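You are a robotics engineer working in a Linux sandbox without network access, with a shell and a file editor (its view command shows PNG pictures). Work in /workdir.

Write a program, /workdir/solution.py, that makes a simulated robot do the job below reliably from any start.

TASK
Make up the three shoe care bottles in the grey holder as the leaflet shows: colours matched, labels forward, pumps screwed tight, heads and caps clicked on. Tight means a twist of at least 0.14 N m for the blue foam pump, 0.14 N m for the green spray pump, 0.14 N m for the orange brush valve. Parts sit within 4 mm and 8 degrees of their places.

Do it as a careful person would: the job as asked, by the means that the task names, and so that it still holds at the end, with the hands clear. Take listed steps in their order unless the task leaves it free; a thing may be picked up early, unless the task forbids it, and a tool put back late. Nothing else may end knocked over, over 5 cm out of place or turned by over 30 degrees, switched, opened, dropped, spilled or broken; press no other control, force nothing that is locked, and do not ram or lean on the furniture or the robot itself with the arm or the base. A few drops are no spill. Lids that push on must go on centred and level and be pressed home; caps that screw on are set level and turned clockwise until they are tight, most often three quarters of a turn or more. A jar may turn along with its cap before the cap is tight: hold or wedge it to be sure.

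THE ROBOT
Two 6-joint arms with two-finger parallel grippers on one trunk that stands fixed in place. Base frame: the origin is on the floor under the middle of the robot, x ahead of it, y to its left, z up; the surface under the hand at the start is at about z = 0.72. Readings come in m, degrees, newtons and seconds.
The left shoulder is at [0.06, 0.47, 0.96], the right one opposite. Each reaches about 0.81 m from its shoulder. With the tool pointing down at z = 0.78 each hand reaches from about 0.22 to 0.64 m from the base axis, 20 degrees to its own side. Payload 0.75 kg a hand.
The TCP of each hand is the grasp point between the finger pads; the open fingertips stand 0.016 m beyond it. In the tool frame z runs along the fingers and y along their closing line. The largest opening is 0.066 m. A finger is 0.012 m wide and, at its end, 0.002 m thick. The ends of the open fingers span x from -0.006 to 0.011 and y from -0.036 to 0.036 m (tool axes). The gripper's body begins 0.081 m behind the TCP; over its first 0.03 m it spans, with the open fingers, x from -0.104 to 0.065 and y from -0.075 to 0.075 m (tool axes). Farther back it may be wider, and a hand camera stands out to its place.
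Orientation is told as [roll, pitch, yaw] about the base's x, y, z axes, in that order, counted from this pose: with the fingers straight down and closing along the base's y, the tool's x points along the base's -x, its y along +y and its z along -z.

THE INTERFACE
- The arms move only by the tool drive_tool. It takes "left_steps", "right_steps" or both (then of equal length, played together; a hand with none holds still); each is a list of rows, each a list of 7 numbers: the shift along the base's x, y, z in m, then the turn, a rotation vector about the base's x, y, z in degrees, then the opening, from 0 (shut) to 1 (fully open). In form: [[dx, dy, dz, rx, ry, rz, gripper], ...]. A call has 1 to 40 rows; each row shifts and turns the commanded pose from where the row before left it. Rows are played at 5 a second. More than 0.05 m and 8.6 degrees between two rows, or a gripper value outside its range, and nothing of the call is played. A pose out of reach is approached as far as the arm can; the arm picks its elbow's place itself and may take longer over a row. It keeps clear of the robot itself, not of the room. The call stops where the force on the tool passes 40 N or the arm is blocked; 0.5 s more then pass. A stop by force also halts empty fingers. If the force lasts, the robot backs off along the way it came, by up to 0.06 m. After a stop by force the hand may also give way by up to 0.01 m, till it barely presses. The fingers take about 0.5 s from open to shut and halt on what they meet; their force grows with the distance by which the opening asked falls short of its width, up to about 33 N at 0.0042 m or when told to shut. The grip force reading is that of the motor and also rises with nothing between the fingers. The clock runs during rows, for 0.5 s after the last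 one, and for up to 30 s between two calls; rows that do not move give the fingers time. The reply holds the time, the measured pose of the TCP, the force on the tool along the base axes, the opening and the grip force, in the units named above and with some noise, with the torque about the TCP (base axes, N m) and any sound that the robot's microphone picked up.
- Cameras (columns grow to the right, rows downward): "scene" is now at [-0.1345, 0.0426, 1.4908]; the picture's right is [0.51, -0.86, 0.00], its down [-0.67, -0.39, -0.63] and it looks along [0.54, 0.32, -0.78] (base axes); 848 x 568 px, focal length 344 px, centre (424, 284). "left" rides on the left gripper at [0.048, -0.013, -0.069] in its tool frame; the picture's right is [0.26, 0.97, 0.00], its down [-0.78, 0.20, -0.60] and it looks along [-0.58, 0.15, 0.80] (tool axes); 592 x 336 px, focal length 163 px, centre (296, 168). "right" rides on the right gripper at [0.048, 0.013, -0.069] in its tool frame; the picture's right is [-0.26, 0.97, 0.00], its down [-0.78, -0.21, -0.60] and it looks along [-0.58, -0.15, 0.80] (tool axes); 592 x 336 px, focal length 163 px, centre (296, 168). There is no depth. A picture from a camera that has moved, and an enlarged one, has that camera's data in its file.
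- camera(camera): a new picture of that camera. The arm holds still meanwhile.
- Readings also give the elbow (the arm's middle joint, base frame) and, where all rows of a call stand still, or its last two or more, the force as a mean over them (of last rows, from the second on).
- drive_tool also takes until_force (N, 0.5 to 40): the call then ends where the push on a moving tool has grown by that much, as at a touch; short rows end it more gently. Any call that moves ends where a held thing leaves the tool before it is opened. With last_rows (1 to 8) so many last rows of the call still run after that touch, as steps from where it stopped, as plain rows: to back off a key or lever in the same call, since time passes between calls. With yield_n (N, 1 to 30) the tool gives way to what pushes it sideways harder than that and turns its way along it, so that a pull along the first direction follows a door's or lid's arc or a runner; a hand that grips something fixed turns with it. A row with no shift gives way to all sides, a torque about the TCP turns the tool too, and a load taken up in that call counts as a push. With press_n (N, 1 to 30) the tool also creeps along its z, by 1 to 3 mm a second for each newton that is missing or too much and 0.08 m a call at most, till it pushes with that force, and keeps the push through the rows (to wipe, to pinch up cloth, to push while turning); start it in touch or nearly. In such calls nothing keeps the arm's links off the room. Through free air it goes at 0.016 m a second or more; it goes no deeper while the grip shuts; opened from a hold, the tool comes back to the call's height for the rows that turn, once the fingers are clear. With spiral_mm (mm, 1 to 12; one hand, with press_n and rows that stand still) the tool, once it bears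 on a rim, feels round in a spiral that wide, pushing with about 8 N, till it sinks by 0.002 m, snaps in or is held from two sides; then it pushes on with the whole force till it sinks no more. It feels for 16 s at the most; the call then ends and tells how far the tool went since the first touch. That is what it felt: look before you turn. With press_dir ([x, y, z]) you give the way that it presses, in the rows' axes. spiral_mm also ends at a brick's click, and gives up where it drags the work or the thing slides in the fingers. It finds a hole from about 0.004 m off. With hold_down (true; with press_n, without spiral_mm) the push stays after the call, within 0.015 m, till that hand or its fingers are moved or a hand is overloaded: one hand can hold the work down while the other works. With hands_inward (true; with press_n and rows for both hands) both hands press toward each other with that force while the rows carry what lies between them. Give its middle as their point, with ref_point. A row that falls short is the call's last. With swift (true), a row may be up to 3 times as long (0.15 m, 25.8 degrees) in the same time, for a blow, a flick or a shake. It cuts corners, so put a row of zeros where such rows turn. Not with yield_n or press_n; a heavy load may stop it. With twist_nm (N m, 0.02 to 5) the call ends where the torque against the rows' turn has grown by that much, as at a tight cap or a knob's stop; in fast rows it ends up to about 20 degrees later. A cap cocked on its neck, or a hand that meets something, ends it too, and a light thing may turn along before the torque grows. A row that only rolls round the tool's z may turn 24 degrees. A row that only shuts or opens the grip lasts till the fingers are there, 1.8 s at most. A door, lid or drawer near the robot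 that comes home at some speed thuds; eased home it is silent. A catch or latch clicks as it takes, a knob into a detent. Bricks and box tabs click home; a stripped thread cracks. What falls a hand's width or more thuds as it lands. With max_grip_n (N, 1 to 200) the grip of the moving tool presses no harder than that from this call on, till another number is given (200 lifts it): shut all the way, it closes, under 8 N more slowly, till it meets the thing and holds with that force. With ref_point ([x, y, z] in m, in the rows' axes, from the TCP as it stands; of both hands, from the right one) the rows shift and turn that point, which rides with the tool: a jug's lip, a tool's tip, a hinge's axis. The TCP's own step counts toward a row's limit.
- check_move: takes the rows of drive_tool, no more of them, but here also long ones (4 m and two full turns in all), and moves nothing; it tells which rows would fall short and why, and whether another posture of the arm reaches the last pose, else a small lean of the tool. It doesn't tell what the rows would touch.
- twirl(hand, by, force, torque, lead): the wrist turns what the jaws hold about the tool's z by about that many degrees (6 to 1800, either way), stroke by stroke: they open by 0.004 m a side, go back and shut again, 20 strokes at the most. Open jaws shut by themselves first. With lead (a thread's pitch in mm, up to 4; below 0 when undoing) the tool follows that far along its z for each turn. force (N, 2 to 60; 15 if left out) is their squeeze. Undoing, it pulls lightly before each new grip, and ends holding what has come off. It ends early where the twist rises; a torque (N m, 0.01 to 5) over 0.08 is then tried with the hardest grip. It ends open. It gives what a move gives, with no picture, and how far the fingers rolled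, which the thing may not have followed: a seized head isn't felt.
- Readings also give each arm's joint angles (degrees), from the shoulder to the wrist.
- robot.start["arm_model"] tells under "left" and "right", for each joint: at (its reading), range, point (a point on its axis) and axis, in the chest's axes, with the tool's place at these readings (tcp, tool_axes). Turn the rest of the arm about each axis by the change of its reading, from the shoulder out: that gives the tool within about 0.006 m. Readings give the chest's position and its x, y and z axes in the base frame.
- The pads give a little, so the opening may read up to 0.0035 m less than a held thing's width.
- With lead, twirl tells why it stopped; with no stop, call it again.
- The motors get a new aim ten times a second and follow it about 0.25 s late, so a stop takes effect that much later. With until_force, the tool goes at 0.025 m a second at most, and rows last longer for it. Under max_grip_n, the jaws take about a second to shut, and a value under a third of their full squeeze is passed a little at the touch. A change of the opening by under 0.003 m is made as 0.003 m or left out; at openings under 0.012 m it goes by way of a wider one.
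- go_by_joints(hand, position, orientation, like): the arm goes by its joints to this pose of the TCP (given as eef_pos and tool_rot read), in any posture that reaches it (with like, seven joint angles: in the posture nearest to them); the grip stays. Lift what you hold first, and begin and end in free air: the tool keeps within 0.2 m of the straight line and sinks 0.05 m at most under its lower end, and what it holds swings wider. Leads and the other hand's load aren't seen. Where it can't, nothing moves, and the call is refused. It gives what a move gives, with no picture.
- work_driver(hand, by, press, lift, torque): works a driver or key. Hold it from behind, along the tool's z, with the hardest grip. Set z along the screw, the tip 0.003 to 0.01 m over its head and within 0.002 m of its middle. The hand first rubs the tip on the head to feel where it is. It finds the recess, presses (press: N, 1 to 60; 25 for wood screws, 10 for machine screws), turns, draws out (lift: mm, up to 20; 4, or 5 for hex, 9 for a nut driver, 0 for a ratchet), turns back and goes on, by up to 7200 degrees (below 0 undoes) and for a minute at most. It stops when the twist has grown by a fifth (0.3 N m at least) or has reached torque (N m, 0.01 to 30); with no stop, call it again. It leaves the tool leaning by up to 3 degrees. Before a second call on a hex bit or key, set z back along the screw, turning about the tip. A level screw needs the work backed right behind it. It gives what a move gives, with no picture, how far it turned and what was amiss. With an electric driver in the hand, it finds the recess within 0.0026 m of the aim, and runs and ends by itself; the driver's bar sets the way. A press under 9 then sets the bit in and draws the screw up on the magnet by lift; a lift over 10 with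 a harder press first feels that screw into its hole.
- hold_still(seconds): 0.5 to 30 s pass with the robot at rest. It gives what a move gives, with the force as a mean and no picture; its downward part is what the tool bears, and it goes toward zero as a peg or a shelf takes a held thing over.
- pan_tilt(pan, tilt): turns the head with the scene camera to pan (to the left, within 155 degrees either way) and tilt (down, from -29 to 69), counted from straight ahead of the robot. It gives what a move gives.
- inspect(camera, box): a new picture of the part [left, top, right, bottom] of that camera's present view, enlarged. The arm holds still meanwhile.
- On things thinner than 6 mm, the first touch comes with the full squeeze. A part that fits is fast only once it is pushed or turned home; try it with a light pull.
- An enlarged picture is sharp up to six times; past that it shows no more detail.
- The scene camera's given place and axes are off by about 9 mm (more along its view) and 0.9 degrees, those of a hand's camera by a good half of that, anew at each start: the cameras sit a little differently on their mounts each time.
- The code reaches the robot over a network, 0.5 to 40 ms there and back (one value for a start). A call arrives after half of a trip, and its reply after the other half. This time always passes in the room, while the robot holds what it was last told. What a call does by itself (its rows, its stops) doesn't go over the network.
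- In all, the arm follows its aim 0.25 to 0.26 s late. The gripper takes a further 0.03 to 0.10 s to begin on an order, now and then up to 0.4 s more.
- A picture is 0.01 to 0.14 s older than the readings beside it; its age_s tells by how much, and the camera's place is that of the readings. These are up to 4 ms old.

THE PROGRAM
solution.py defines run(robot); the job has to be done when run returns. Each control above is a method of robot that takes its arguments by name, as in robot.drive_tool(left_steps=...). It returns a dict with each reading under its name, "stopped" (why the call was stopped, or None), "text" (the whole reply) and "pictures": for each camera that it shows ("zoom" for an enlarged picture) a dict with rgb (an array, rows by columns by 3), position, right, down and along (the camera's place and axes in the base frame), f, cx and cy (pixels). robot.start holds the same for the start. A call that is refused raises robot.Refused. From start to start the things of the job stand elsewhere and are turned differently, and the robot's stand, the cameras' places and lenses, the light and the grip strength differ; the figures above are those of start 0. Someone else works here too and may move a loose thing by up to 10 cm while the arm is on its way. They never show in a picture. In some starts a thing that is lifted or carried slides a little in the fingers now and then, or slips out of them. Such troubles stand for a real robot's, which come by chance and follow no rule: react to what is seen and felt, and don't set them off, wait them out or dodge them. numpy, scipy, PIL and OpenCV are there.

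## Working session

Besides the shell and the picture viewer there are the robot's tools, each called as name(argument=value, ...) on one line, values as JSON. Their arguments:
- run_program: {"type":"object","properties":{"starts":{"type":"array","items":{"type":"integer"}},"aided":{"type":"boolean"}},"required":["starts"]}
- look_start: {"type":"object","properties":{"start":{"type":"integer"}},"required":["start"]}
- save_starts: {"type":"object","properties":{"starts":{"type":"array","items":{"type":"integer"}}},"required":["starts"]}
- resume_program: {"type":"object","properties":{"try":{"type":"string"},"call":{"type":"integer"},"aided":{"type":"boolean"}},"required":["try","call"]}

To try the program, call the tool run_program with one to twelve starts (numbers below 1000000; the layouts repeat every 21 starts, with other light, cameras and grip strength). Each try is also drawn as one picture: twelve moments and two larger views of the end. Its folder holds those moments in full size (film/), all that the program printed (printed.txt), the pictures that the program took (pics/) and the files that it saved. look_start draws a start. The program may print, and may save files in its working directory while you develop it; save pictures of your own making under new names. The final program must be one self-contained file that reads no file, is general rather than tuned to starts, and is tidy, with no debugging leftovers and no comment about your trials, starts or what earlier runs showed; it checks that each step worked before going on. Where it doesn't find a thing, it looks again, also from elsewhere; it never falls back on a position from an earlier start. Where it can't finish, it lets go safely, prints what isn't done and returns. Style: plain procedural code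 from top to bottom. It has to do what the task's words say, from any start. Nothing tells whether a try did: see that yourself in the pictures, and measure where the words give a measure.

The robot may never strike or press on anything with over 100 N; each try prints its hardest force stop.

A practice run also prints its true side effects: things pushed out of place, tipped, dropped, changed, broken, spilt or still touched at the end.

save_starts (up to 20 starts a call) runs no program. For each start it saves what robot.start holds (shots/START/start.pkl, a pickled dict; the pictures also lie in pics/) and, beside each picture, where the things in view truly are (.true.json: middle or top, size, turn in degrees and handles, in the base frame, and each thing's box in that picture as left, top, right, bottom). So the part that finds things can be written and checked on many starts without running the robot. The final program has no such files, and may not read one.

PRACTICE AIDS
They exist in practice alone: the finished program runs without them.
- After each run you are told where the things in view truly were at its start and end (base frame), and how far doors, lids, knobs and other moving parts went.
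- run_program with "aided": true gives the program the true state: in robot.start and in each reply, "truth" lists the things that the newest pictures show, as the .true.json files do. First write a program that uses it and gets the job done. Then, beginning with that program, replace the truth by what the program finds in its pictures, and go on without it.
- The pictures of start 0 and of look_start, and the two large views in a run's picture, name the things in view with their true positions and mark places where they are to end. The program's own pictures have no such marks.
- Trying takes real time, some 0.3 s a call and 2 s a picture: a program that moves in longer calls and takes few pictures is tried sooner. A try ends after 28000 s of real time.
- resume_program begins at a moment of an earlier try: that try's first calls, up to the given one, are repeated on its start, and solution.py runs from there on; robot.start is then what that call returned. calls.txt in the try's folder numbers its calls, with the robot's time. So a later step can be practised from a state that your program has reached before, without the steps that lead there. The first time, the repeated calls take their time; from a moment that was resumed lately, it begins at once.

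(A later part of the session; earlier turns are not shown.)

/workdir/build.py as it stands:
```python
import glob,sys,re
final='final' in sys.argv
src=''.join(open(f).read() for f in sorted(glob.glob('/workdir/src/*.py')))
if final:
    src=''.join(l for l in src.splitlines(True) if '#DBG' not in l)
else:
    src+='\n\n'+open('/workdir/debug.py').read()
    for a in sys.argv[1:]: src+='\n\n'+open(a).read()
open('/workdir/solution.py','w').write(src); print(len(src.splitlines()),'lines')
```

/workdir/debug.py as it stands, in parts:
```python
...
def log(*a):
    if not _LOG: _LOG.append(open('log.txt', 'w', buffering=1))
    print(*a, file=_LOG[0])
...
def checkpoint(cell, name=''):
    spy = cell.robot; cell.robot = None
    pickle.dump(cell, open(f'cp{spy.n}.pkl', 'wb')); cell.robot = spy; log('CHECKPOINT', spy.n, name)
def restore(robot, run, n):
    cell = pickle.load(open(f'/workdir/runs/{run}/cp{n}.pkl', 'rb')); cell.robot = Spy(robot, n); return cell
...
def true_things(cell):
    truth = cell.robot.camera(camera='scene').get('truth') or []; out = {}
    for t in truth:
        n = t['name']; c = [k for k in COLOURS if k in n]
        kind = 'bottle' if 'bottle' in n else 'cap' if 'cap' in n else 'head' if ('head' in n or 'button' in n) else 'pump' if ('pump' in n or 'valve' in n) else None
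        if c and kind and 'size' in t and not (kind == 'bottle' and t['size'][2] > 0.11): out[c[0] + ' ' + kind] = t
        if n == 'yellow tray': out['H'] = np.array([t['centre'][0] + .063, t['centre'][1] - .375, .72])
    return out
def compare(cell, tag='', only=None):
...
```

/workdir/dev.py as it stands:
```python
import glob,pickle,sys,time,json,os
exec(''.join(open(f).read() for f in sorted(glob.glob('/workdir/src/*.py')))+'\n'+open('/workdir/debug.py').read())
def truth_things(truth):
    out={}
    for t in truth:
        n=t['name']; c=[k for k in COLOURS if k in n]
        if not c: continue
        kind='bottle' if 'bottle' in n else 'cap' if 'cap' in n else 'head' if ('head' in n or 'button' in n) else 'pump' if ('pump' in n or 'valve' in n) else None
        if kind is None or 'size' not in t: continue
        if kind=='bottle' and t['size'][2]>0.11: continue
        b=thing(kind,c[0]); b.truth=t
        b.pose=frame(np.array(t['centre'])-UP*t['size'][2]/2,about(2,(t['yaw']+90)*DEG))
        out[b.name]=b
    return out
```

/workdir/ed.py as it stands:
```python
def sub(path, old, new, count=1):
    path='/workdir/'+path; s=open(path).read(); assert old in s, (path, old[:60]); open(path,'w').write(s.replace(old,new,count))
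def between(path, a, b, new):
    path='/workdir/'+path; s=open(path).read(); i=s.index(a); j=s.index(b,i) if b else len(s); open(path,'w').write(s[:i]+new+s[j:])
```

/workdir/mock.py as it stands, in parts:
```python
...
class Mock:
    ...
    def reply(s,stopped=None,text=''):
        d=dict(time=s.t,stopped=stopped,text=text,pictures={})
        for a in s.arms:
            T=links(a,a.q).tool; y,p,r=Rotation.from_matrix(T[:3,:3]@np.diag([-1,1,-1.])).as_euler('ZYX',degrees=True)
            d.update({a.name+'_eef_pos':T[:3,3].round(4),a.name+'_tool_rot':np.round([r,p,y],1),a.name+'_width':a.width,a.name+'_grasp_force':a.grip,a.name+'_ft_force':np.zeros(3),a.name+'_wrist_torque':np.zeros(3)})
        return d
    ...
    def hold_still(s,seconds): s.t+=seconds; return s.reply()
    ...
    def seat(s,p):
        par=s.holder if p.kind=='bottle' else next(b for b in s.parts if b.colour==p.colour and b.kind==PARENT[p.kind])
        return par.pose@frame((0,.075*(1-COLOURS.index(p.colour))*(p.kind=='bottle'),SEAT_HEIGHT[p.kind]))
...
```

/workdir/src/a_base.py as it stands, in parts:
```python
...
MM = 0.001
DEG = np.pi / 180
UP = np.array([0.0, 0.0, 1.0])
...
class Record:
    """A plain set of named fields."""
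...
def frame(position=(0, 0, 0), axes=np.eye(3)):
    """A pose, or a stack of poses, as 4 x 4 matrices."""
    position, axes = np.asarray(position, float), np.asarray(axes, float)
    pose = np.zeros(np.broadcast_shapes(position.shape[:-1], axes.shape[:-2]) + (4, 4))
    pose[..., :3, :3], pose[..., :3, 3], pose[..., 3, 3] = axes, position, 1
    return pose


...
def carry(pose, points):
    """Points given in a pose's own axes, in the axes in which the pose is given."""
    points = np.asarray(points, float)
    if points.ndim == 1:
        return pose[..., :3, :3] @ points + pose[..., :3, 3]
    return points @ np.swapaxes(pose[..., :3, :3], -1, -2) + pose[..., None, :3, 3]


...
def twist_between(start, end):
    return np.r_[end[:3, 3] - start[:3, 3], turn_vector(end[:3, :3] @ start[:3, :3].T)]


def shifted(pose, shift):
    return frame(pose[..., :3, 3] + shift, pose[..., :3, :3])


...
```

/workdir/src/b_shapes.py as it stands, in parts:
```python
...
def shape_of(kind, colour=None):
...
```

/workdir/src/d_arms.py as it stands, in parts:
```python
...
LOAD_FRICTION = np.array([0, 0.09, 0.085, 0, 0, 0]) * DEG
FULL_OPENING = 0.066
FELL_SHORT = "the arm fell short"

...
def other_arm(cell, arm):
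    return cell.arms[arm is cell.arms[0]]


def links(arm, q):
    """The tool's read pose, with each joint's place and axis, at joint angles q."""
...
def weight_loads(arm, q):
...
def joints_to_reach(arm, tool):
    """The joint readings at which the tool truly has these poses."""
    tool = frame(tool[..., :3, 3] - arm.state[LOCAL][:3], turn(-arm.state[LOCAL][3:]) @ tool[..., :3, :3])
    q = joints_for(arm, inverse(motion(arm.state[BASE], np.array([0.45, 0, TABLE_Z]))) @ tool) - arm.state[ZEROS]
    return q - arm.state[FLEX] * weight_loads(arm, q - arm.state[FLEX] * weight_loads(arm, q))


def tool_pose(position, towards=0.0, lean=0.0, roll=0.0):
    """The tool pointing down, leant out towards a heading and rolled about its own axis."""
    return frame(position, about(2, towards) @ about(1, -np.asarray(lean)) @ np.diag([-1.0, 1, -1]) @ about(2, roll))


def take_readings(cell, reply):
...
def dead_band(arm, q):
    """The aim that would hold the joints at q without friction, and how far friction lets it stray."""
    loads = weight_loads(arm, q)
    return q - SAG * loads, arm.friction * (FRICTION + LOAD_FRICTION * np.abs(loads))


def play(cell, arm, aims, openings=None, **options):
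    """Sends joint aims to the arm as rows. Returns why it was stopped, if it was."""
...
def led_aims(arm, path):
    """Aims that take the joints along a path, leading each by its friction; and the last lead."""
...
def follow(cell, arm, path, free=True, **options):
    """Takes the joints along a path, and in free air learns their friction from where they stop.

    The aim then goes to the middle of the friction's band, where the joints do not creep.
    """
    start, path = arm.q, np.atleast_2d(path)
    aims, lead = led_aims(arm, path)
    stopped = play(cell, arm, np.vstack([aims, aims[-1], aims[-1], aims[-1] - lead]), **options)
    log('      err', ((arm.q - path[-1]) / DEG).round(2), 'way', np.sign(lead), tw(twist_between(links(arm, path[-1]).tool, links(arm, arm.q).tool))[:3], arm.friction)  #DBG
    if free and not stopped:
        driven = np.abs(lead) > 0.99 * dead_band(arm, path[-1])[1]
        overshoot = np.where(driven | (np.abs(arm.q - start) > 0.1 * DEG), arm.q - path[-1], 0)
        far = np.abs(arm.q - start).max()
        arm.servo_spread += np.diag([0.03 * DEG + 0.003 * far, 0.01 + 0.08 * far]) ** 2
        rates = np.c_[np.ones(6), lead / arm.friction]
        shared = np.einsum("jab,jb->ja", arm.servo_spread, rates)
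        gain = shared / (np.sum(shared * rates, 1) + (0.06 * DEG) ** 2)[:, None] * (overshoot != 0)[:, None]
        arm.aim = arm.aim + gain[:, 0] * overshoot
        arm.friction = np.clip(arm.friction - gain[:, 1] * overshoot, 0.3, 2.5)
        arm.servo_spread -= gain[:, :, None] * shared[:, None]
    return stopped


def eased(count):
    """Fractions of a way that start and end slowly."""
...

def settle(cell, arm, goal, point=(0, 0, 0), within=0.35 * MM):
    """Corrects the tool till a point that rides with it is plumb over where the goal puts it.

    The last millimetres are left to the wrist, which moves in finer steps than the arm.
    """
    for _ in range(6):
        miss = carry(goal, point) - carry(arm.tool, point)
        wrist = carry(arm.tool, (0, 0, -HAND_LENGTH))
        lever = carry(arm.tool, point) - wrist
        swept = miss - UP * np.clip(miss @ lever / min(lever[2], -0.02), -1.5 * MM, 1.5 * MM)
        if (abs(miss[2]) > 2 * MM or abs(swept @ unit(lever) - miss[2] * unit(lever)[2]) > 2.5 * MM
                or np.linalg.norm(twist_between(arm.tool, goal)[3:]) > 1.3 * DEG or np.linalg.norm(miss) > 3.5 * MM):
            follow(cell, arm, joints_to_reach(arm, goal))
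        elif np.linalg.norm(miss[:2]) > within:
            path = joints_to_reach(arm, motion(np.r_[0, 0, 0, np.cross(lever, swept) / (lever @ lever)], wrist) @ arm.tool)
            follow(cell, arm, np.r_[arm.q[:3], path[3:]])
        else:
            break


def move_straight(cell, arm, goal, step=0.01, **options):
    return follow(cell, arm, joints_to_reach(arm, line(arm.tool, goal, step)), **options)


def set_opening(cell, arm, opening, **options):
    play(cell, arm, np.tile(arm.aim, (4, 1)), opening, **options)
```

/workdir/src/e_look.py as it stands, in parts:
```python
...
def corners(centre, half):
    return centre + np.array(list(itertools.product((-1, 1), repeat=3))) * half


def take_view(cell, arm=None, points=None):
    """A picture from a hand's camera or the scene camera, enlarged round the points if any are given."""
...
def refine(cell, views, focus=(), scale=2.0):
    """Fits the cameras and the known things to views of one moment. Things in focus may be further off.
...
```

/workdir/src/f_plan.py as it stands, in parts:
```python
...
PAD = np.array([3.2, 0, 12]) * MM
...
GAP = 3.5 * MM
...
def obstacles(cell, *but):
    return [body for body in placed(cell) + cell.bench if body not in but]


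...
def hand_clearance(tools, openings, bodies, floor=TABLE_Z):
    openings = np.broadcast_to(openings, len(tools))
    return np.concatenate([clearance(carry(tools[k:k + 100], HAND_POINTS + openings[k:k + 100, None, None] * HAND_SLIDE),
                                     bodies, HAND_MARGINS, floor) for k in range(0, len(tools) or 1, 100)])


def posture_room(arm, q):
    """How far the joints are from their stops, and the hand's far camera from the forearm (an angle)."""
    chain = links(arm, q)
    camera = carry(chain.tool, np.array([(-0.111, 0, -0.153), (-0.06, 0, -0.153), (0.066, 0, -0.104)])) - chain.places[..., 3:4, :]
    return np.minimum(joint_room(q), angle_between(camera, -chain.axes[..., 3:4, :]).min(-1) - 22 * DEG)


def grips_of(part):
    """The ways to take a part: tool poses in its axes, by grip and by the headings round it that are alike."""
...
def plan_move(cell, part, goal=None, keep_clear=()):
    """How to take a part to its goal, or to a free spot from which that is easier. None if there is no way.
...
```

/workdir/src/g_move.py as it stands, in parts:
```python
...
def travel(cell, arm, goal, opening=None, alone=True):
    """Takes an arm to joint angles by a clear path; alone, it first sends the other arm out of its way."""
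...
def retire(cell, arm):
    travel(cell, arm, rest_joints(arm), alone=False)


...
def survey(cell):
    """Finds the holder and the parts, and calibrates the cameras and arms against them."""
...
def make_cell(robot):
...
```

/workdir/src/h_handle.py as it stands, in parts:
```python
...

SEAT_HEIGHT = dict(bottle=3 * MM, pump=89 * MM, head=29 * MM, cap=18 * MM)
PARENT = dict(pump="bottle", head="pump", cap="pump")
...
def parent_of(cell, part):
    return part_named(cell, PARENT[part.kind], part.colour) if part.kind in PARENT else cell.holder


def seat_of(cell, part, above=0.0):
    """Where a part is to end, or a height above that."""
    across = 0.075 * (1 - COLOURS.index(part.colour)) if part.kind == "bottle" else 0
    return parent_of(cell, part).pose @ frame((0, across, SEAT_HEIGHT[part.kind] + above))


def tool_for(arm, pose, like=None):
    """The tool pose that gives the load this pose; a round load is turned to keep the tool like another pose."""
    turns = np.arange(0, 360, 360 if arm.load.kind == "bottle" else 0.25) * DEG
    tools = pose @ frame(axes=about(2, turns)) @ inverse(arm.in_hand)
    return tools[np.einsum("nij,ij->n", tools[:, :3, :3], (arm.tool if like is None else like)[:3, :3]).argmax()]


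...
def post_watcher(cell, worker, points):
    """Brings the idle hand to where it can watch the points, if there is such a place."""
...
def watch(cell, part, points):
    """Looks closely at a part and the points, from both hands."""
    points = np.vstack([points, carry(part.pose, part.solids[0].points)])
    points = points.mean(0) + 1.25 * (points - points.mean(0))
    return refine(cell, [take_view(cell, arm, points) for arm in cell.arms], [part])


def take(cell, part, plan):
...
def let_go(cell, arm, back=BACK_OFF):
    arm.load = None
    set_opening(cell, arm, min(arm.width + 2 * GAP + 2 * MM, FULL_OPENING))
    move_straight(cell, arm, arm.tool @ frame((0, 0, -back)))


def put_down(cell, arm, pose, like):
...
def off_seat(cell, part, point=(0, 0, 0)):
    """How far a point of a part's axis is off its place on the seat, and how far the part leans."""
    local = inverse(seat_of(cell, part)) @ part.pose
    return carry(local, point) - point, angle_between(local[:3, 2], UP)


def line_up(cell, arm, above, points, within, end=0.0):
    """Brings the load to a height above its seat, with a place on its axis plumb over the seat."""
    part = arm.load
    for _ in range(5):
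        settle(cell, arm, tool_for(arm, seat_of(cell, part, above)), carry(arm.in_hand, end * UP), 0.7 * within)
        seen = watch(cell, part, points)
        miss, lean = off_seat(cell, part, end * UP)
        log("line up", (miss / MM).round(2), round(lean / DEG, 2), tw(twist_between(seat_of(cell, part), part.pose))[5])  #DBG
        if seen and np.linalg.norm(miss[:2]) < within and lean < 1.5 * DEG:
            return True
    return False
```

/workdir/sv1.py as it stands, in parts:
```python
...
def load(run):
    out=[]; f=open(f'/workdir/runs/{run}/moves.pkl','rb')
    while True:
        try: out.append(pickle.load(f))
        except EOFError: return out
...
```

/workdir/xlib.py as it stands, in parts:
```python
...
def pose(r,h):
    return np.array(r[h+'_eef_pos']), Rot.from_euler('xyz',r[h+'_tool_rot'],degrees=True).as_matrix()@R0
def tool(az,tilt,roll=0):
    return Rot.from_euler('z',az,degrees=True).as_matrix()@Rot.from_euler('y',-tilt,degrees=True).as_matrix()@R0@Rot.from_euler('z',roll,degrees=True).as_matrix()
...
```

View /workdir/v/a.png

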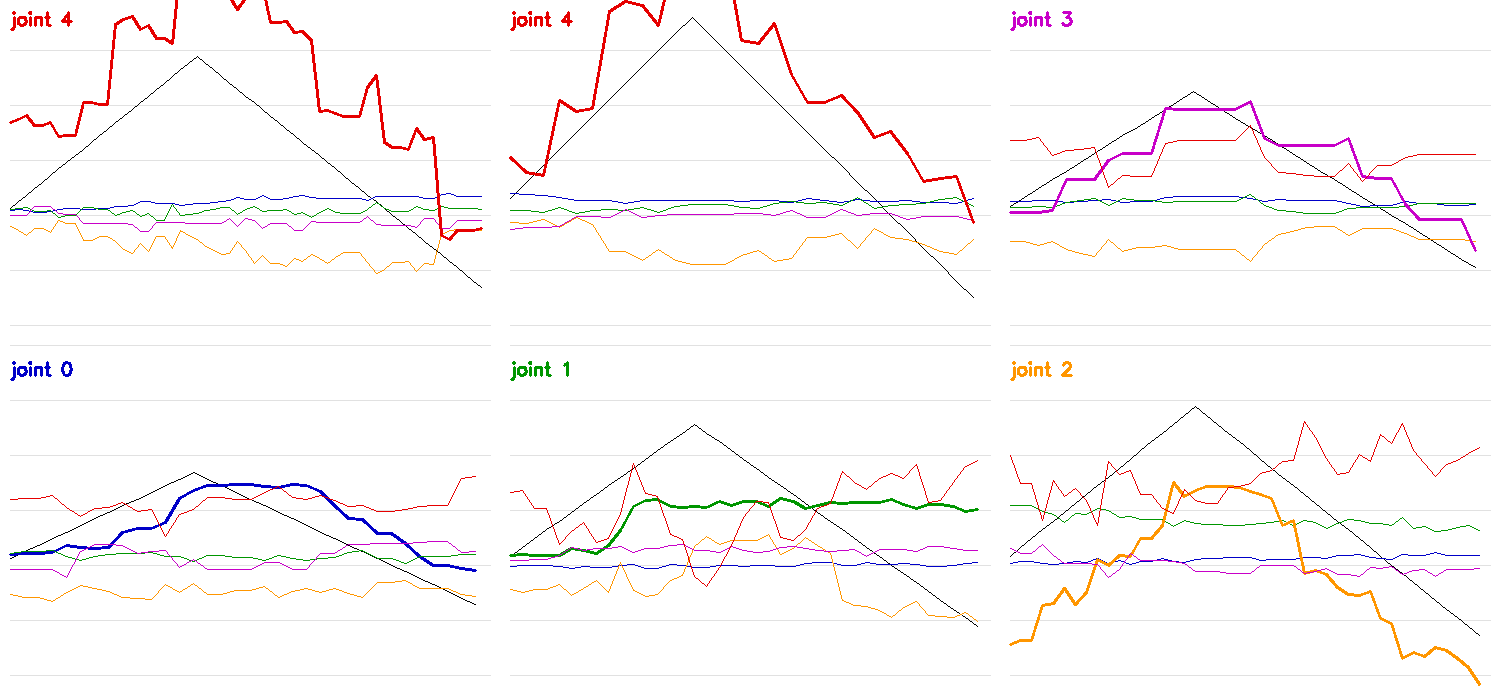

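```bash
cd /workdir && python3 - <<'EOF'
import pickle,glob,numpy as np
np.set_printoptions(precision=2,suppress=True,linewidth=200)
out=pickle.load(open(glob.glob('runs/017*/pat.pkl')[0],'rb'))
for j,E in out:
    lag=np.outer(E[:,0],np.arange(6)==j)-E[:,1:7]; s=[]
    for i in range(5):
        x=lag[:,i]-lag[:,i].mean(); y=-(E[:,7+i]-E[:,7+i].mean()); s.append('j%d sd%.2f k%4.0f r%5.2f'%(i,x.std(),(x@y)/(x@x)*57.3,np.corrcoef(x,y)[0,1]))
    print(j,' | '.join(s))
j,E=out[4]; print(np.c_[E[:,0],E[:,2],E[:,3],E[:,5],-E[:,8],-E[:,9],-E[:,11]][:26].T)
j,E=out[0]; print(np.c_[E[:,0],E[:,2],E[:,3],E[:,5],-E[:,8],-E[:,9],-E[:,11]][:26].T)
EOF
sed -n 1,30p exp3.py | cut -c1-200
```

```text
4 j0 sd0.05 k  17 r 0.06 | j1 sd0.03 k-156 r-0.27 | j2 sd0.13 k   7 r 0.03 | j3 sd0.05 k  21 r 0.22 | j4 sd0.28 k  45 r 0.69
4 j0 sd0.02 k 125 r 0.21 | j1 sd0.04 k  20 r 0.04 | j2 sd0.13 k -20 r-0.11 | j3 sd0.04 k  -7 r-0.07 | j4 sd0.26 k  32 r 0.59
3 j0 sd0.03 k-151 r-0.33 | j1 sd0.04 k  31 r 0.08 | j2 sd0.08 k -65 r-0.31 | j3 sd0.20 k   8 r 0.37 | j4 sd0.14 k  54 r 0.72
0 j0 sd0.23 k  24 r 0.36 | j1 sd0.03 k  -6 r-0.01 | j2 sd0.05 k -33 r-0.08 | j3 sd0.10 k  14 r 0.26 | j4 sd0.10 k  79 r 0.67
1 j0 sd0.01 k 218 r 0.21 | j1 sd0.52 k  21 r 0.39 | j2 sd0.25 k  20 r 0.15 | j3 sd0.04 k  58 r 0.42 | j4 sd0.29 k  25 r 0.42
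2 j0 sd0.03 k  -0 r-0.00 | j1 sd0.06 k-128 r-0.34 | j2 sd0.19 k 112 r 0.55 | j3 sd0.07 k   4 r 0.05 | j4 sd0.22 k  93 r 0.84
[[ 0.08  0.16  0.24  0.32  0.4   0.48  0.56  0.64  0.72  0.8   0.88  0.96  1.04  1.12  1.2   1.28  1.2   1.12  1.04  0.96  0.88  0.8   0.72  0.64  0.56  0.48]
 [ 0.08  0.1   0.09  0.09  0.08  0.15  0.13  0.11  0.18  0.31  0.54  0.59  0.6   0.53  0.53  0.53  0.53  0.57  0.54  0.58  0.57  0.53  0.61  0.57  0.52  0.54]
 [-0.23 -0.25 -0.22 -0.22 -0.17 -0.28 -0.21 -0.14 -0.25  0.03 -0.23 -0.29 -0.27 -0.14 -0.09  0.17  0.26  0.18  0.22  0.22  0.22  0.27  0.09  0.15  0.25  0.18]
 [ 0.66  0.67  0.51  0.51  0.19  0.31  0.39  0.2   0.24  0.47  0.92  0.65  0.62  0.28  0.24 -0.11 -0.19 -0.02  0.18  0.43  0.58  0.57  0.25  0.23  0.33  0.51]
 [-0.63 -1.   -0.91 -0.34 -0.47 -0.58 -1.12 -0.28 -0.89 -1.62 -0.99 -0.56 -0.12  0.13 -0.09 -0.21 -0.68 -0.58 -1.16 -1.38 -1.56 -1.04 -0.55 -0.61 -1.58 -1.64]
 [-0.47 -0.45 -0.53 -0.12  0.15 -0.15 -0.84 -0.18 -0.46 -1.69 -1.35 -0.32  0.08  0.03  0.11  0.29 -0.31 -0.53 -1.   -1.55 -1.52 -1.05  0.08 -0.14 -1.3  -1.37]
 [-0.11  0.04 -0.06  0.03  0.34  0.11 -0.22 -0.03 -0.01 -0.71 -0.75 -0.03  0.13 -0.05  0.15  0.33  0.05 -0.17 -0.33 -0.71 -0.61 -0.43  0.29  0.18 -0.41 -0.44]]
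[[ 0.06  0.12  0.18  0.24  0.3   0.36  0.42  0.48  0.54  0.6   0.66  0.72  0.78  0.84  0.9   0.96  1.02  1.08  1.14  1.2   1.26  1.32  1.38  1.44  1.38  1.32]
 [ 0.05  0.06  0.07  0.03  0.03  0.04 -0.02 -0.01 -0.01  0.07  0.07  0.05  0.05 -0.    0.03  0.04 -0.01  0.02 -0.05 -0.05  0.09 -0.01  0.    0.01  0.04  0.05]
 [-0.11 -0.14 -0.19 -0.12 -0.12 -0.16 -0.05 -0.07 -0.07 -0.23 -0.23 -0.2  -0.2  -0.24 -0.31 -0.35 -0.26 -0.33 -0.2  -0.2  -0.3  -0.14 -0.18 -0.22 -0.29 -0.33]
 [ 0.84  0.87  0.9   0.82  0.82  0.84  0.71  0.72  0.72  1.02  1.02  1.    1.    1.74  1.78  1.8   1.69  1.73  1.6   1.6   1.56  2.29  2.31  2.34  2.38  2.41]
 [-0.97 -1.14 -0.72 -1.   -1.32 -0.88 -0.46 -1.27 -0.64 -0.65 -0.04 -0.75 -0.58 -1.2  -1.05 -1.3  -1.27 -0.97 -1.26 -0.87 -0.37 -0.86 -0.86 -1.36 -0.61 -0.94]
 [-0.78 -0.99 -0.87 -0.89 -1.21 -0.97 -0.34 -0.77 -0.36  0.07  0.26 -0.14 -0.2  -1.53 -1.22 -1.3  -1.11 -0.67 -0.57 -0.59  0.27 -1.09 -1.2  -1.17 -0.64 -1.02]
 [-0.24 -0.32 -0.43 -0.33 -0.45 -0.44 -0.08 -0.11 -0.04  0.39  0.27  0.24  0.11 -0.77 -0.56 -0.5  -0.37 -0.13  0.09 -0.13  0.38 -0.56 -0.63 -0.4  -0.28 -0.47]]
def run(robot):
    cell=Record(robot=robot,arms=[make_arm(robot.start,'left',1),make_arm(robot.start,'right',-1)])
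    take_readings(cell,robot.start); L=[]
    def go(arm,T):
        q=joints_for(arm,T); assert joint_room(q)>0,q/DEG
        n=int(np.abs(q-arm.q).max()/(4*DEG))+3
        follow(cell,arm,arm.q+eased(n)[:,None]*(q-arm.q))
    for arm in cell.arms: go(arm,tool_pose((0.28,0.5*arm.side,1.03)))
    robot.pan_tilt(pan=6,tilt=52); r=robot.camera(camera='scene'); p=r['pictures']['scene']; lens=lens_of(p); L.append(('scene',None,p))
    lid=[t for t in r['truth'] if t['name']=='yellow tray'][0]['centre']; H=np.array([lid[0]+.063,lid[1]-.375,.72]); truth=r['truth']
    def zoom(cam,lens,pts):
        px=project(lens,pts)[0]; c=(px.max(0)+px.min(0))/2; half=max(1/6,((px.max(0)-px.min(0))/lens.size).max())*lens.size/2
        c=np.clip(c,half,lens.size-half)
        return robot.inspect(camera=cam,box=[int(x) for x in np.r_[c-half,c+half]])['pictures']['zoom']
    for dx in (-.14,.06):
        for dy in (.26,-.02,-.3):
            L.append(('scene',None,zoom('scene',lens,H+(dx,dy,0)+np.array(list(itertools.product((-.11,.11),(-.16,.16),(0,.07)))))))
    for t in truth:
        if 'pump' in t['name'] or 'valve' in t['name']:
            L.append(('pump',t,zoom('scene',lens,np.array([t['centre']]*2))))
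    pickle.dump((robot.start,truth,L),open('log.pkl','wb'))
```

```bash
cd /workdir && cat > exp7.py <<'EOF'
def run(robot):
    cell=restore(robot,'015_start19',196); arm=cell.arms[1]; r=np.random.default_rng(1)
    move_straight(cell,arm,shifted(arm.tool,.04*UP))
    def tests(arm,tag):
        q0=arm.q.copy(); a0=arm.aim.copy(); log('T',tag,q0/DEG,weight_loads(arm,q0)); E=[]
        for n in range(10): take_readings(cell,robot.hold_still(seconds=.5+r.uniform(0,.4))); E.append((arm.q-q0)/DEG)
        log('T still\n',np.array(E).T[[2,4]]); E=[]
        for n in range(10): play(cell,arm,a0[None]); E.append((arm.q-q0)/DEG)
        log('T zero\n',np.array(E).T[[2,4]]); E=[]
        for n in range(20): play(cell,arm,(a0+(n+1)*.08*DEG*(np.arange(6)==4))[None]); E.append((arm.q-q0)/DEG)
        log('T j4\n',np.array(E).T[[2,4]]); E=[]
        for n in range(8): take_readings(cell,robot.hold_still(seconds=.5+r.uniform(0,.4))); E.append((arm.q-q0)/DEG)
        log('T still\n',np.array(E).T[[2,4]])
    tests(arm,'loaded lean10')
    for lean in (10,40):
        left=cell.arms[0]; travel(cell,left,joints_to_reach(left,tool_pose((.45,.25,.9),-.5,lean*DEG)),alone=False); tests(left,f'empty lean{lean}')
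EOF
python3 build.py exp7.py
```

```text
1682 lines
```

resume_program(try="015_start19", call=196)

```text
start 19: the program ran to its end; ended at 491 s after 147 calls; force stops 0; side effects: cs brush bottle is still touched; picture: runs/018_start19/film.png
truly, at the start (base frame, m): blue bottle middle [0.336, 0.157, 0.771], turned -179.0 degrees; green bottle middle [0.343, 0.079, 0.771], turned -82.0 degrees; orange bottle middle [0.319, -0.081, 0.771], turned -23.0 degrees; blue foam pump middle [0.376, -0.363, 0.737], turned 125.0 degrees; blue foam head middle [0.38, -0.056, 0.729], turned 166.0 degrees; pale blue cap middle [0.502, -0.321, 0.74], turned -134.0 degrees; green spray pump middle [0.4, -0.125, 0.737], turned 104.0 degrees; green spray button middle [0.524, 0.152, 0.729], turned 91.0 degrees; pale green cap middle [0.437, -0.331, 0.74], turned 78.0 degrees; orange brush valve middle [0.476, -0.185, 0.737], turned 88.0 degrees; orange brush head middle [0.47, 0.202, 0.731], turned -49.0 degrees; pale orange cap middle [0.365, -0.002, 0.74], turned 174.0 degrees; dryer door middle [0.53, -0.517, 0.844], turned to 0.0 degrees (shut 0.0, open 110.0); dryer dial middle [0.526, -0.6, 0.988], turned to 0.0 degrees (shut 0.0, open 180.0); dryer start key middle [0.532, -0.688, 0.996], slid to -0.0 (shut 0.0, open 0.004); care set leaflet middle [0.724, -0.524, 1.163], turned -111.0 degrees
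truly, at the end (base frame, m): blue bottle middle [0.469, 0.054, 0.777], turned -90.0 degrees; green bottle middle [0.469, -0.019, 0.777], turned -90.0 degrees; orange bottle middle [0.463, -0.099, 0.866], turned -90.0 degrees; blue foam pump middle [0.376, -0.363, 0.737], turned 125.0 degrees; blue foam head middle [0.38, -0.056, 0.729], turned 166.0 degrees; pale blue cap middle [0.502, -0.321, 0.74], turned -134.0 degrees; green spray pump middle [0.4, -0.125, 0.737], turned 104.0 degrees; green spray button middle [0.524, 0.152, 0.729], turned 91.0 degrees; pale green cap middle [0.437, -0.331, 0.74], turned 78.0 degrees; orange brush valve middle [0.476, -0.185, 0.737], turned 88.0 degrees; orange brush head middle [0.47, 0.202, 0.731], turned -49.0 degrees; pale orange cap middle [0.365, -0.002, 0.74], turned 174.0 degrees; neutral polish lid middle [0.57, -0.2, 0.74], turned -80.0 degrees; yellow tray middle [0.405, 0.355, 0.731], turned -90.0 degrees; neutral polish tin middle [0.57, -0.2, 0.731], turned -80.0 degrees; grey cloth middle [0.657, 0.009, 0.722], its own corners [[0.522, 0.132, 0.722], [0.531, -0.117, 0.724], [0.783, -0.111, 0.722], [0.774, 0.139, 0.722]], 100% lying open
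truly, parts that move: dryer door turns from 0 (shut) to 110 (open) degrees: 0 at the start, 0 to 0 on the way, 0 at the end; dryer dial turns from 0 (shut) to 180 (open) degrees: 0 at the start, 0 to 0 on the way, 0 at the end; dryer start key slides from 0 (shut) to 4 (open) mm: -0 at the start, -0 to -0 on the way, -0 at the end
```

```bash
cd /workdir && grep "^T\|^ \[" runs/018*/log.txt
```

```text
T loaded lean10 [40.83 40.65 62.71 5.83 70.24 -50.74] [0 8.54 3.75 -0.15 0.15 -0]
T still
 [[0.17 0.07 0.1 0.14 0.14 0.17 0.17 0.2 0.2 0.2]
 [0.15 0.26 0.24 0.21 0.21 0.2 0.2 0.18 0.18 0.18]]
T zero
 [[0.24 0.24 0.24 0.23 0.23 0.14 0.14 0.14 0.14 0.14]
 [0.17 0.17 0.17 0.18 0.18 0.22 0.22 0.22 0.22 0.22]]
T j4
 [[0.14 0.17 0.17 0.17 0.05 0.01 0 -0.07 -0.01 -0.05 0.11 0.04 0.03 0 0.04 -0.34 -0.38 -0.38 -0.38 -0.32]
 [0.22 0.21 0.21 0.21 0.98 1.01 1.08 1.12 1.04 1.07 1.21 1.31 1.32 1.34 1.25 2.38 2.41 2.18 2.18 2.15]]
T still
 [[-0.32 -0.32 -0.32 -0.32 -0.32 -0.32 -0.33 -0.36]
 [2.15 2.15 2.15 2.15 2.15 2.15 2.17 2.18]]
T empty lean10 [-31.68 15.41 101.2 0.85 55.48 0.23] [0 5.72 3.15 -0.01 0.17 0]
T still
 [[-0.04 -0.1 -0.06 -0.08 -0.11 -0.17 -0.2 -0.23 -0.23 -0.28]
 [0.04 0.08 -0.03 -0.02 -0 0.04 0.06 0.08 0.02 0.05]]
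T zero
 [[-0.3 -0.31 -0.33 -0.33 -0.35 -0.36 -0.36 -0.38 -0.38 -0.39]
 [0.06 0.07 0.08 0.08 0.09 0.11 0.11 0.11 0.11 0.12]]
T j4
 [[-0.4 -0.42 -0.41 -0.41 -0.39 -0.35 -0.3 -0.3 -0.3 -0.3 -0.3 -0.36 -0.33 -0.33 -0.34 -0.34 -0.34 -0.34 -0.34 -0.38]
 [0.13 0.14 0.12 0.12 0.12 -0.02 0.66 0.66 0.66 0.66 0.66 0.98 0.98 0.98 0.97 0.97 0.97 1.57 1.57 1.6]]
T still
 [[-0.42 -0.46 -0.51 -0.52 -0.45 -0.49 -0.51 -0.53]
 [1.61 1.64 1.67 1.67 1.54 1.61 1.62 1.62]]
T empty lean40 [-32.88 5.89 125.53 17.16 10.83 -16.46] [0 4.65 2.96 -0.03 0.43 0]
T still
 [[0.02 0.07 0.07 0.06 0.06 0.05 0.05 0.05 0.05 0.02]
 [-0.04 -0.17 -0.17 -0.18 -0.18 -0.16 -0.16 -0.16 -0.16 -0.14]]
T zero
 [[0.02 0.04 0.04 0.04 0.02 0.02 0.02 0.02 0.03 0.02]
 [-0.14 -0.15 -0.15 -0.15 -0.14 -0.14 -0.14 -0.14 -0.15 -0.13]]
T j4
 [[0.02 -0.03 -0.05 -0.05 0.02 0.01 -0.05 0.02 0.04 0.01 -0.01 -0.01 -0.02 -0.02 -0.04 -0.03 -0 0.02 0.01 0.02]
 [-0.13 0.24 0.26 0.26 0.14 0.16 0.17 0.82 0.71 0.72 1.07 1.06 1.06 1.08 1.09 0.98 0.96 1.48 1.48 1.47]]
T still
 [[-0 -0 -0.01 -0.03 -0.02 -0.02 -0.04 -0.04]
 [1.47 1.47 1.49 1.49 1.48 1.5 1.51 1.51]]
```

```bash
cd /workdir
python3 - <<'EOF'
from ed import *
sub('src/h_handle.py','bottle=3 * MM','bottle=5.7 * MM')
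sub('src/d_arms.py','FULL_OPENING = 0.066\n','JERK = np.array([0.05, 0.08, 0.09, 0.13, 0.24, 0.12]) * DEG\nFULL_OPENING = 0.066\n')
between('src/d_arms.py','        driven = np.abs(lead)','    return stopped\n\n\ndef eased','''        driven, moved = np.abs(lead) > 0.99 * dead_band(arm, path[-1])[1], np.abs(arm.q - start)
        overshoot = np.where(driven | (moved > 0.1 * DEG), arm.q - path[-1], 0)
        overshoot -= 2 * JERK * np.sign(lead) * driven * (moved < 0.25 * np.abs(path[-1] - start))
        arm.servo_spread[:, 0, 0] += (0.6 * JERK + 0.003 * moved.max()) ** 2
        arm.servo_spread[:, 1, 1] += (0.005 + 0.05 * moved.max()) ** 2
        rates = np.c_[np.ones(6), lead / arm.friction]
        shared = np.einsum("jab,jb->ja", arm.servo_spread, rates)
        gain = shared / (np.sum(shared * rates, 1) + JERK ** 2)[:, None] * (overshoot != 0)[:, None]
        arm.aim = arm.aim + gain[:, 0] * overshoot
        arm.friction = np.clip(arm.friction - gain[:, 1] * overshoot, 0.5, 1.8)
        arm.servo_spread -= gain[:, :, None] * shared[:, None]
''')
between('src/d_arms.py','def settle(','def move_straight','''def settle(cell, arm, goal, point, within, tries=8):
    """Corrects the tool till a point that rides with it is where the goal puts it, sideways above all.

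    Each joint moves in small jerks, so a correction uses only those that it needs.
    """
    weights = np.array([1, 1, 0.35, 0.02, 0.02, 0.02])
    for _ in range(tries):
        chain, place = links(arm, arm.q), carry(arm.tool, point)
        miss = np.r_[carry(goal, point) - place, twist_between(arm.tool, goal)[3:]] * weights
        if np.linalg.norm(miss) < within:
            return True
        rates = (np.c_[np.cross(chain.axes, carry(chain.tool, point) - chain.places), chain.axes] * weights).T
        options = []
        for used in list(itertools.product((0, 1), repeat=6))[1:]:
            step = np.linalg.solve((rates * used).T @ (rates * used) + 1e-4 * np.eye(6), (rates * used).T @ miss)
            options.append((np.sum((miss - rates @ step) ** 2) + 0.5 * np.sum((rates * JERK * used) ** 2) + 2e-3 * step @ step, step))
        follow(cell, arm, arm.q + min(options, key=lambda option: option[0])[1])
    return False


''')
between('src/h_handle.py','def line_up(',None,'''def line_up(cell, arm, above, points, within, end=0.0):
    """Brings the load to a height above its seat, with a place on its axis plumb over the seat."""
    part = arm.load
    for _ in range(4):
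        settle(cell, arm, tool_for(arm, seat_of(cell, part, above)), carry(arm.in_hand, end * UP), 0.85 * within)
        seen = watch(cell, part, points)
        miss, lean = off_seat(cell, part, end * UP)
        log("line up", (miss / MM).round(2), round(lean / DEG, 2), "calls", cell.robot.n)  #DBG
        if seen and np.linalg.norm(miss[:2]) < within and lean < 1.8 * DEG:
            return True
    return False
''')
EOF
cat > exph.py <<'EOF'
def bring(cell,part):
    for n in range(4):
        plan=plan_move(cell,part,seat_of(cell,part)); log('PLAN',part.name,round(plan.cost,1),'arm',plan.arm,'lean',round(part.grips.lean[plan.grip]/DEG),'w',part.grips.width[plan.grip],plan.final)
        arm=take(cell,part,plan); compare(cell,'lifted',[part]); like=plan.pose@part.grips.tools[plan.grip,plan.end]
        if plan.final: return arm,like
        put_down(cell,arm,plan.pose,like); compare(cell,'put',[part])
def lower(cell,arm,h,step=.004):
    part=arm.load; move_straight(cell,arm,tool_for(arm,seat_of(cell,part,h)),step,free=False); m=off_seat(cell,part); log('down',h,m[0]/MM,round(m[1]/DEG,2),'F',arm.force); return m[0][2]
def renew(cell):
    for p in cell.parts: p.solids,p.marks=shape_of(p.kind,p.colour); p.grips=grips_of(p)
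    return cell
EOF
cat > exp8.py <<'EOF'
def run(robot):
    if isinstance(robot,globals().get('Mock',int)):
        cell=make_cell(robot); survey(cell)
        for a,b in zip(cell.parts[:3],robot.parts): a.pose=seat_of(cell,a); b.pose=robot.seat(b)
    else: cell=renew(restore(robot,'015_start19',249))
    for part in cell.parts[3:6]:
        arm,like=bring(cell,part); bottle=parent_of(cell,part)
        travel(cell,arm,joints_to_reach(arm,tool_for(arm,seat_of(cell,part,.09),like)))
        pts=carry(bottle.pose,corners(np.array([0,0,.098]),np.array([.018,.018,.012])))
        post_watcher(cell,arm,pts); watch(cell,part,pts); compare(cell,'hover',[part]); checkpoint(cell,'hover')
        line_up(cell,arm,.086,pts,2.5*MM,-.064)
        lower(cell,arm,.04,.008); watch(cell,part,pts); lower(cell,arm,.018)
        line_up(cell,arm,.016,pts,.9*MM); compare(cell,'lined',[part]); checkpoint(cell,'lined')
        for h in (.01,.005,0,-.005): lower(cell,arm,h)
        watch(cell,part,pts); compare(cell,'down',[part]); log('seat',off_seat(cell,part)[0]/MM); checkpoint(cell,'down')
        let_go(cell,arm); watch(cell,part,pts); compare(cell,'placed',[part]); m=off_seat(cell,part); log('seat',m[0]/MM,m[1]/DEG)
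        retire(cell,other_arm(cell,arm)); checkpoint(cell,'placed')
EOF
cat exph.py exp8.py > /tmp/e.py; cp /tmp/e.py e_.py; export OMP_NUM_THREADS=1 OPENBLAS_NUM_THREADS=1; python3 mock.py e_.py 19 2>&1 | tail -5;  grep  "^PLAN\|^line\|^seat" v/m19/log.txt | cut -c1-170 | tail -32; python3 build.py exph.py exp8.py
```

```text
lay 19 cpu 46 robot 247 hits {} on ['bP', 'gP', 'oP']
PLAN blue pump 1.1 arm 1 lean 50 w 0.0352 True
line up [0.26 0.17 85.73] 0.72 calls 46
line up [-0.15 -0.36 17.66] 0.1 calls 52
seat [0.74 0.68 0.68]
seat [0.01 0.03 -0.15] 0.16492226299874754
PLAN green pump 1.1 arm 1 lean 70 w 0.0352 True
line up [0.15 -0.72 86.16] 0.29 calls 84
line up [-0.02 -0.06 17.98] 0.19 calls 90
seat [0.21 0.5 0.43]
seat [0.11 0.07 -0.13] 0.2222175263422411
PLAN orange pump 6.9 arm 1 lean 110 w 0.0128 False
PLAN orange pump 1.1 arm 1 lean 70 w 0.0352 True
line up [1 -0 90.66] 0.18 calls 138
line up [0.12 -0.46 18.05] 0.18 calls 144
seat [0.17 0.26 0.2]
seat [0.11 -0.02 -0.06] 0.15335749555264128
1698 lines
```

resume_program(try="015_start19", call=249, aided=true)

```text
start 19: the program crashed; ended at 595 s after 118 calls; force stops 0; side effects: cs brush pump is still touched; picture: runs/019_start19/film.png
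truly, at the start (base frame, m): blue bottle middle [0.336, 0.157, 0.771], turned -179.0 degrees; green bottle middle [0.343, 0.079, 0.771], turned -82.0 degrees; orange bottle middle [0.319, -0.081, 0.771], turned -23.0 degrees; blue foam pump middle [0.376, -0.363, 0.737], turned 125.0 degrees; blue foam head middle [0.38, -0.056, 0.729], turned 166.0 degrees; pale blue cap middle [0.502, -0.321, 0.74], turned -134.0 degrees; green spray pump middle [0.4, -0.125, 0.737], turned 104.0 degrees; green spray button middle [0.524, 0.152, 0.729], turned 91.0 degrees; pale green cap middle [0.437, -0.331, 0.74], turned 78.0 degrees; orange brush valve middle [0.476, -0.185, 0.737], turned 88.0 degrees; orange brush head middle [0.47, 0.202, 0.731], turned -49.0 degrees; pale orange cap middle [0.365, -0.002, 0.74], turned 174.0 degrees; dryer door middle [0.53, -0.517, 0.844], turned to 0.0 degrees (shut 0.0, open 110.0); dryer dial middle [0.526, -0.6, 0.988], turned to 0.0 degrees (shut 0.0, open 180.0); dryer start key middle [0.532, -0.688, 0.996], slid to -0.0 (shut 0.0, open 0.004); care set leaflet middle [0.724, -0.524, 1.163], turned -111.0 degrees
truly, at the end (base frame, m): blue bottle middle [0.469, 0.056, 0.777], turned -90.0 degrees; green bottle middle [0.468, -0.019, 0.777], turned -90.0 degrees; orange bottle middle [0.469, -0.094, 0.777], turned -90.0 degrees; blue foam pump middle [0.469, 0.056, 0.809], turned -164.0 degrees; blue foam head middle [0.38, -0.056, 0.729], turned 166.0 degrees; pale blue cap middle [0.502, -0.321, 0.74], turned -134.0 degrees; green spray pump middle [0.468, -0.019, 0.809], turned -179.0 degrees; green spray button middle [0.524, 0.152, 0.729], turned 91.0 degrees; pale green cap middle [0.437, -0.331, 0.74], turned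 78.0 degrees; orange brush valve middle [0.481, -0.203, 0.773], turned 87.0 degrees; orange brush head middle [0.47, 0.202, 0.731], turned -49.0 degrees; pale orange cap middle [0.365, -0.002, 0.74], turned 174.0 degrees; neutral polish lid middle [0.57, -0.2, 0.74], turned -80.0 degrees; neutral polish tin middle [0.57, -0.2, 0.731], turned -80.0 degrees; black polish lid middle [0.66, -0.23, 0.74], turned -110.0 degrees; dial middle [0.76, -0.19, 0.768], turned to 0.0 degrees (shut 0.0, open 355.0)
truly, parts that move: dryer door turns from 0 (shut) to 110 (open) degrees: 0 at the start, 0 to 0 on the way, 0 at the end; dryer dial turns from 0 (shut) to 180 (open) degrees: 0 at the start, 0 to 0 on the way, 0 at the end; dryer start key slides from 0 (shut) to 4 (open) mm: -0 at the start, -0 to -0 on the way, -0 at the end; top drawer slides from 0 (shut) to 575 (open) mm: 0 at the start, 0 to 0 on the way, 0 at the end; dial turns from 0 (shut) to 355 (open) degrees: 0 at the start, 0 to 0 on the way, 0 at the end
Traceback (most recent call last):
  File "solution.py", line 1688, in run
    arm,like=bring(cell,part); bottle=parent_of(cell,part)
             ~~~~~^^^^^^^^^^^
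  File "solution.py", line 1674, in bring
    put_down(cell,arm,plan.pose,like); compare(cell,'put',[part])
    ~~~~~~~~^^^^^^^^^^^^^^^^^^^^^^^^^
  File "solution.py", line 1565, in put_down
    travel(cell, arm, joints_to_reach(arm, tool_for(arm, shifted(pose, 0.03 * UP), like)))
    ~~~~~~^^^^^^^^^^^^^^^^^^^^^^^^^^^^^^^^^^^^^^^^^^^^^^^^^^^^^^^^^^^^^^^^^^^^^^^^^^^^^^^^
  File "solution.py", line 1307, in travel
    raise Trouble("no clear path")
<run_path>.Trouble: no clear path
```

```bash
cd /workdir && grep  "^PLAN\|^line\|^seat\|^down\|^TRUTH\|^at grip\|^in hand\|^near\|^CHECK\|^put\|sound" runs/019*/log.txt | cut -c1-150
```

```text
PLAN blue pump 1.4 arm 1 lean 70 w 0.0352 True
near -0.029 [1.4 0.1 0.4 -0.2 -0.2 -0] opening 0.060200000000000004
at grip [0.2 -0.4 0.1 0.2 -0 0.1]
in hand [0 -0.3 1.3 0.2 -0.2 0.3]
TRUTH lifted bP[-0.2 -1.2 -1.4] true[-92 -344 57] yaw138.0 tilt90 mine tilt89.8
TRUTH hover bP[0.5 0.4 1.2] true[-2 77 170] yaw-163.0 tilt1 mine tilt0.4
CHECKPOINT 271 hover
line up [0.34 -0.55 85.91] 0.68 calls 274
down 0.04 [-0 -1.92 37.71] 0.34 F [-0.2 0.2 -1.3]
down 0.018 [-0.06 -1.36 16.62] 0.09 F [0.4 1.1 -1.7]
line up [-0.03 -0.39 16.27] 0.31 calls 283
TRUTH lined bP[-0.2 0.1 -0.2] true[1 74 99] yaw-164.0 tilt0 mine tilt0.1
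CHECKPOINT 284 lined
down 0.01 [-0.17 -0.52 11.86] 0.33 F [-0.8 -0.6 0.3]
down 0.005 [-0.13 -0.33 6.97] 0.39 F [0 1 -1.9]
down 0 [0.37 0.62 5.28] 0.7 F [0.1 1.2 -1.1]
down -0.005 [1.07 2.03 5.55] 1.17 F [-0.7 0 2.7]
TRUTH down bP[0.3 -0.6 -1.1] true[1 76 89] yaw-164.0 tilt0 mine tilt0.8
seat [0.25 0.15 5.2]
CHECKPOINT 291 down
TRUTH placed bP[-0.4 -0.5 -1.2] true[1 76 89] yaw-164.0 tilt0 mine tilt0.4
seat [-0.17 -0.01 5.08] 0.2942917015175815
CHECKPOINT 297 placed
PLAN green pump 3.0 arm 1 lean 80 w 0.0352 True
near -0.028 [0.3 -0.7 -1.4 0.1 -0 0.1] opening 0.0482
at grip [-0.6 1.6 -0.4 -0.3 0.1 0.3]
in hand [-1.5 -0.2 0.2 -0.2 0.1 0.2]
TRUTH lifted gP[-0.5 0.1 -0.3] true[-65 -105 57] yaw-140.0 tilt90 mine tilt90.2
TRUTH hover gP[0.2 -0.1 -0.5] true[1 0 170] yaw-180.0 tilt0 mine tilt0.7
CHECKPOINT 320 hover
line up [1.12 -0.38 86.78] 0.63 calls 322
down 0.04 [-1.44 -0.51 39.11] 0.02 F [-0.7 0.4 -1.4]
down 0.018 [-0.38 -1.91 18.03] 0.05 F [0.4 0.8 -1]
line up [-0.62 0.27 13.55] 0.54 calls 336
TRUTH lined gP[1 -0.4 -0.7] true[-1 1 97] yaw-179.0 tilt2 mine tilt0.7
CHECKPOINT 337 lined
down 0.01 [0.02 -0.39 10.59] 0.12 F [0.6 0.5 -0.3]
down 0.005 [-0.13 -1.23 5.57] 0.09 F [-0.4 -2.4 0.6]
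down 0 [2.18 0.77 5.5] 0.73 F [-1.2 -1.9 4.1]
down -0.005 [3.73 0.69 5.72] 1.46 F [-1.5 -1.7 4.6]
TRUTH down gP[0.6 -0.6 -0.6] true[3 1 89] yaw-179.0 tilt2 mine tilt1.4
seat [2.63 -0.2 5.25]
CHECKPOINT 344 down
TRUTH placed gP[0.5 -1.1 -1.1] true[0 1 89] yaw-179.0 tilt0 mine tilt1.1
seat [0.21 -0.28 5] 0.9914964111509533
CHECKPOINT 350 placed
PLAN orange pump 9.2 arm 1 lean 110 w 0.0128 False
near -0.026 [-0.5 -0.2 1.1 -0.1 0.1 0.3] opening 0.0348
at grip [-1.9 5.4 0.8 1.8 -0 -0.5]
in hand [1.2 0.1 -1 1 0.3 -0.5]
TRUTH lifted oP[-1.4 -0.4 1] true[13 -183 53] yaw87.0 tilt89 mine tilt91.2
```

```bash
cd /workdir
cat >> src/h_handle.py <<'EOF'


def plan_stroke(cell, pump):
    """The arm, and its tool poses in the pump's axes, for the best clockwise stroke on the collar."""
    bodies, best = obstacles(cell, pump, parent_of(cell, pump)), Record(merit=0)
    headings = -np.arange(0, 720, 4) * DEG
    for arm, lean in itertools.product(cell.arms, np.array([0, 10, -10, 15, -15, 20, -20, 25, -25, 30, -30, 35, 40, 50]) * DEG):
        grips = tool_pose(0.0095 * UP, headings, lean) @ frame(-PAD)
        tools = frame(pump.pose[:3, 3]) @ grips
        q = joints_to_reach(arm, np.stack([tools, tools @ frame((0, 0, -0.05))]))
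        good = (posture_room(arm, q).min(0) > 4 * DEG) & np.r_[True, np.abs(np.diff(q[0], axis=0)).max(1) < 9 * DEG]
        if good.sum() * 4 > best.merit:
            good[good] = hand_clearance(tools[good], 0.0352 + 2 * GAP, bodies) > 4 * MM
        runs = np.split(np.arange(len(good)), np.flatnonzero(~good))
        run = max(runs, key=len)[1:]
        run = run[max(len(run) - 46, 0) // 2:][:46]
        merit = 4 * len(run) * np.cos(lean) ** 4
        if merit > best.merit:
            best = Record(merit=merit, arm=arm, grips=grips[run], lean=lean)
    return best
EOF
cat > exp9.py <<'EOF'
def run(robot):
    cell=renew(restore(robot,'019_start19',350))
    for pump,force,extra in ((cell.parts[3],200,4),(cell.parts[4],10,4)):
        S=plan_stroke(cell,pump); arm=S.arm; log('STROKE',arm.name,S.lean/DEG,len(S.grips)*4)
        base=frame(pump.pose[:3,3]); T=base@S.grips
        travel(cell,arm,joints_to_reach(arm,T[0]@frame((0,0,-.05))),.05); refine(cell,[take_view(cell,arm)],[pump])
        base=frame(pump.pose[:3,3]); T=base@S.grips; move_straight(cell,arm,T[0]); hard=0; y0=None
        for n in range(5):
            settle(cell,arm,T[0],PAD,1*MM); set_opening(cell,arm,0,max_grip_n=force); log('GRIP',n,arm.width,cell.reply[arm.name+'_grasp_force'])
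            for k in range(1,len(T)-2,3):
                path=joints_to_reach(arm,shifted(T[k:k+3],-.002*UP)); aims,lead=led_aims(arm,path); st=play(cell,arm,np.vstack([aims,aims[-1],aims[-1]]))
                t=true_things(cell).get(pump.name); ch=links(arm,arm.q); tw5=ch.axes[5]@arm.torque
                log('S',n,4*(k+2),'yaw',t and t['yaw'],'z',t and t['centre'][2],'tilt',t and t['tilt'],'lag',((path[-1]-arm.q)/DEG).round(1),'pos',((carry(arm.tool,PAD)-carry(T[0],PAD))/MM).round(1),'F',arm.force,'Tz',arm.torque[2],'t5 %.2f'%tw5,st or '')
                hard+=abs(path[-1,5]-arm.q[5])>1.3*DEG
                if hard>=extra or st: break
            set_opening(cell,arm,.045)
            if hard>=extra or st: break
            follow(cell,arm,joints_to_reach(arm,T[:k+3][::-1][::2])); follow(cell,arm,joints_to_reach(arm,T[0]))
        move_straight(cell,arm,arm.tool@frame((0,0,-.05))); refine(cell,[take_view(cell,arm)],[pump]); compare(cell,'screwed',[pump]); log('seat',off_seat(cell,pump)[0]/MM)
    checkpoint(cell,'screwed')
EOF
python3 build.py exph.py exp9.py; python3 - <<'EOF'
from dev import *
import os; os.chdir('v')
cell=restore(Record(start=0,Refused=0),'019_start19',350)
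for p in cell.parts[3:5]:
    t=time.time(); S=plan_stroke(cell,p); print(S.arm.name,S.lean/DEG,len(S.grips)*4,time.time()-t)
EOF
```

```text
1721 lines
left 14.999999999999998 152 0.1736757755279541
right 20.0 128 0.18023920059204102
```

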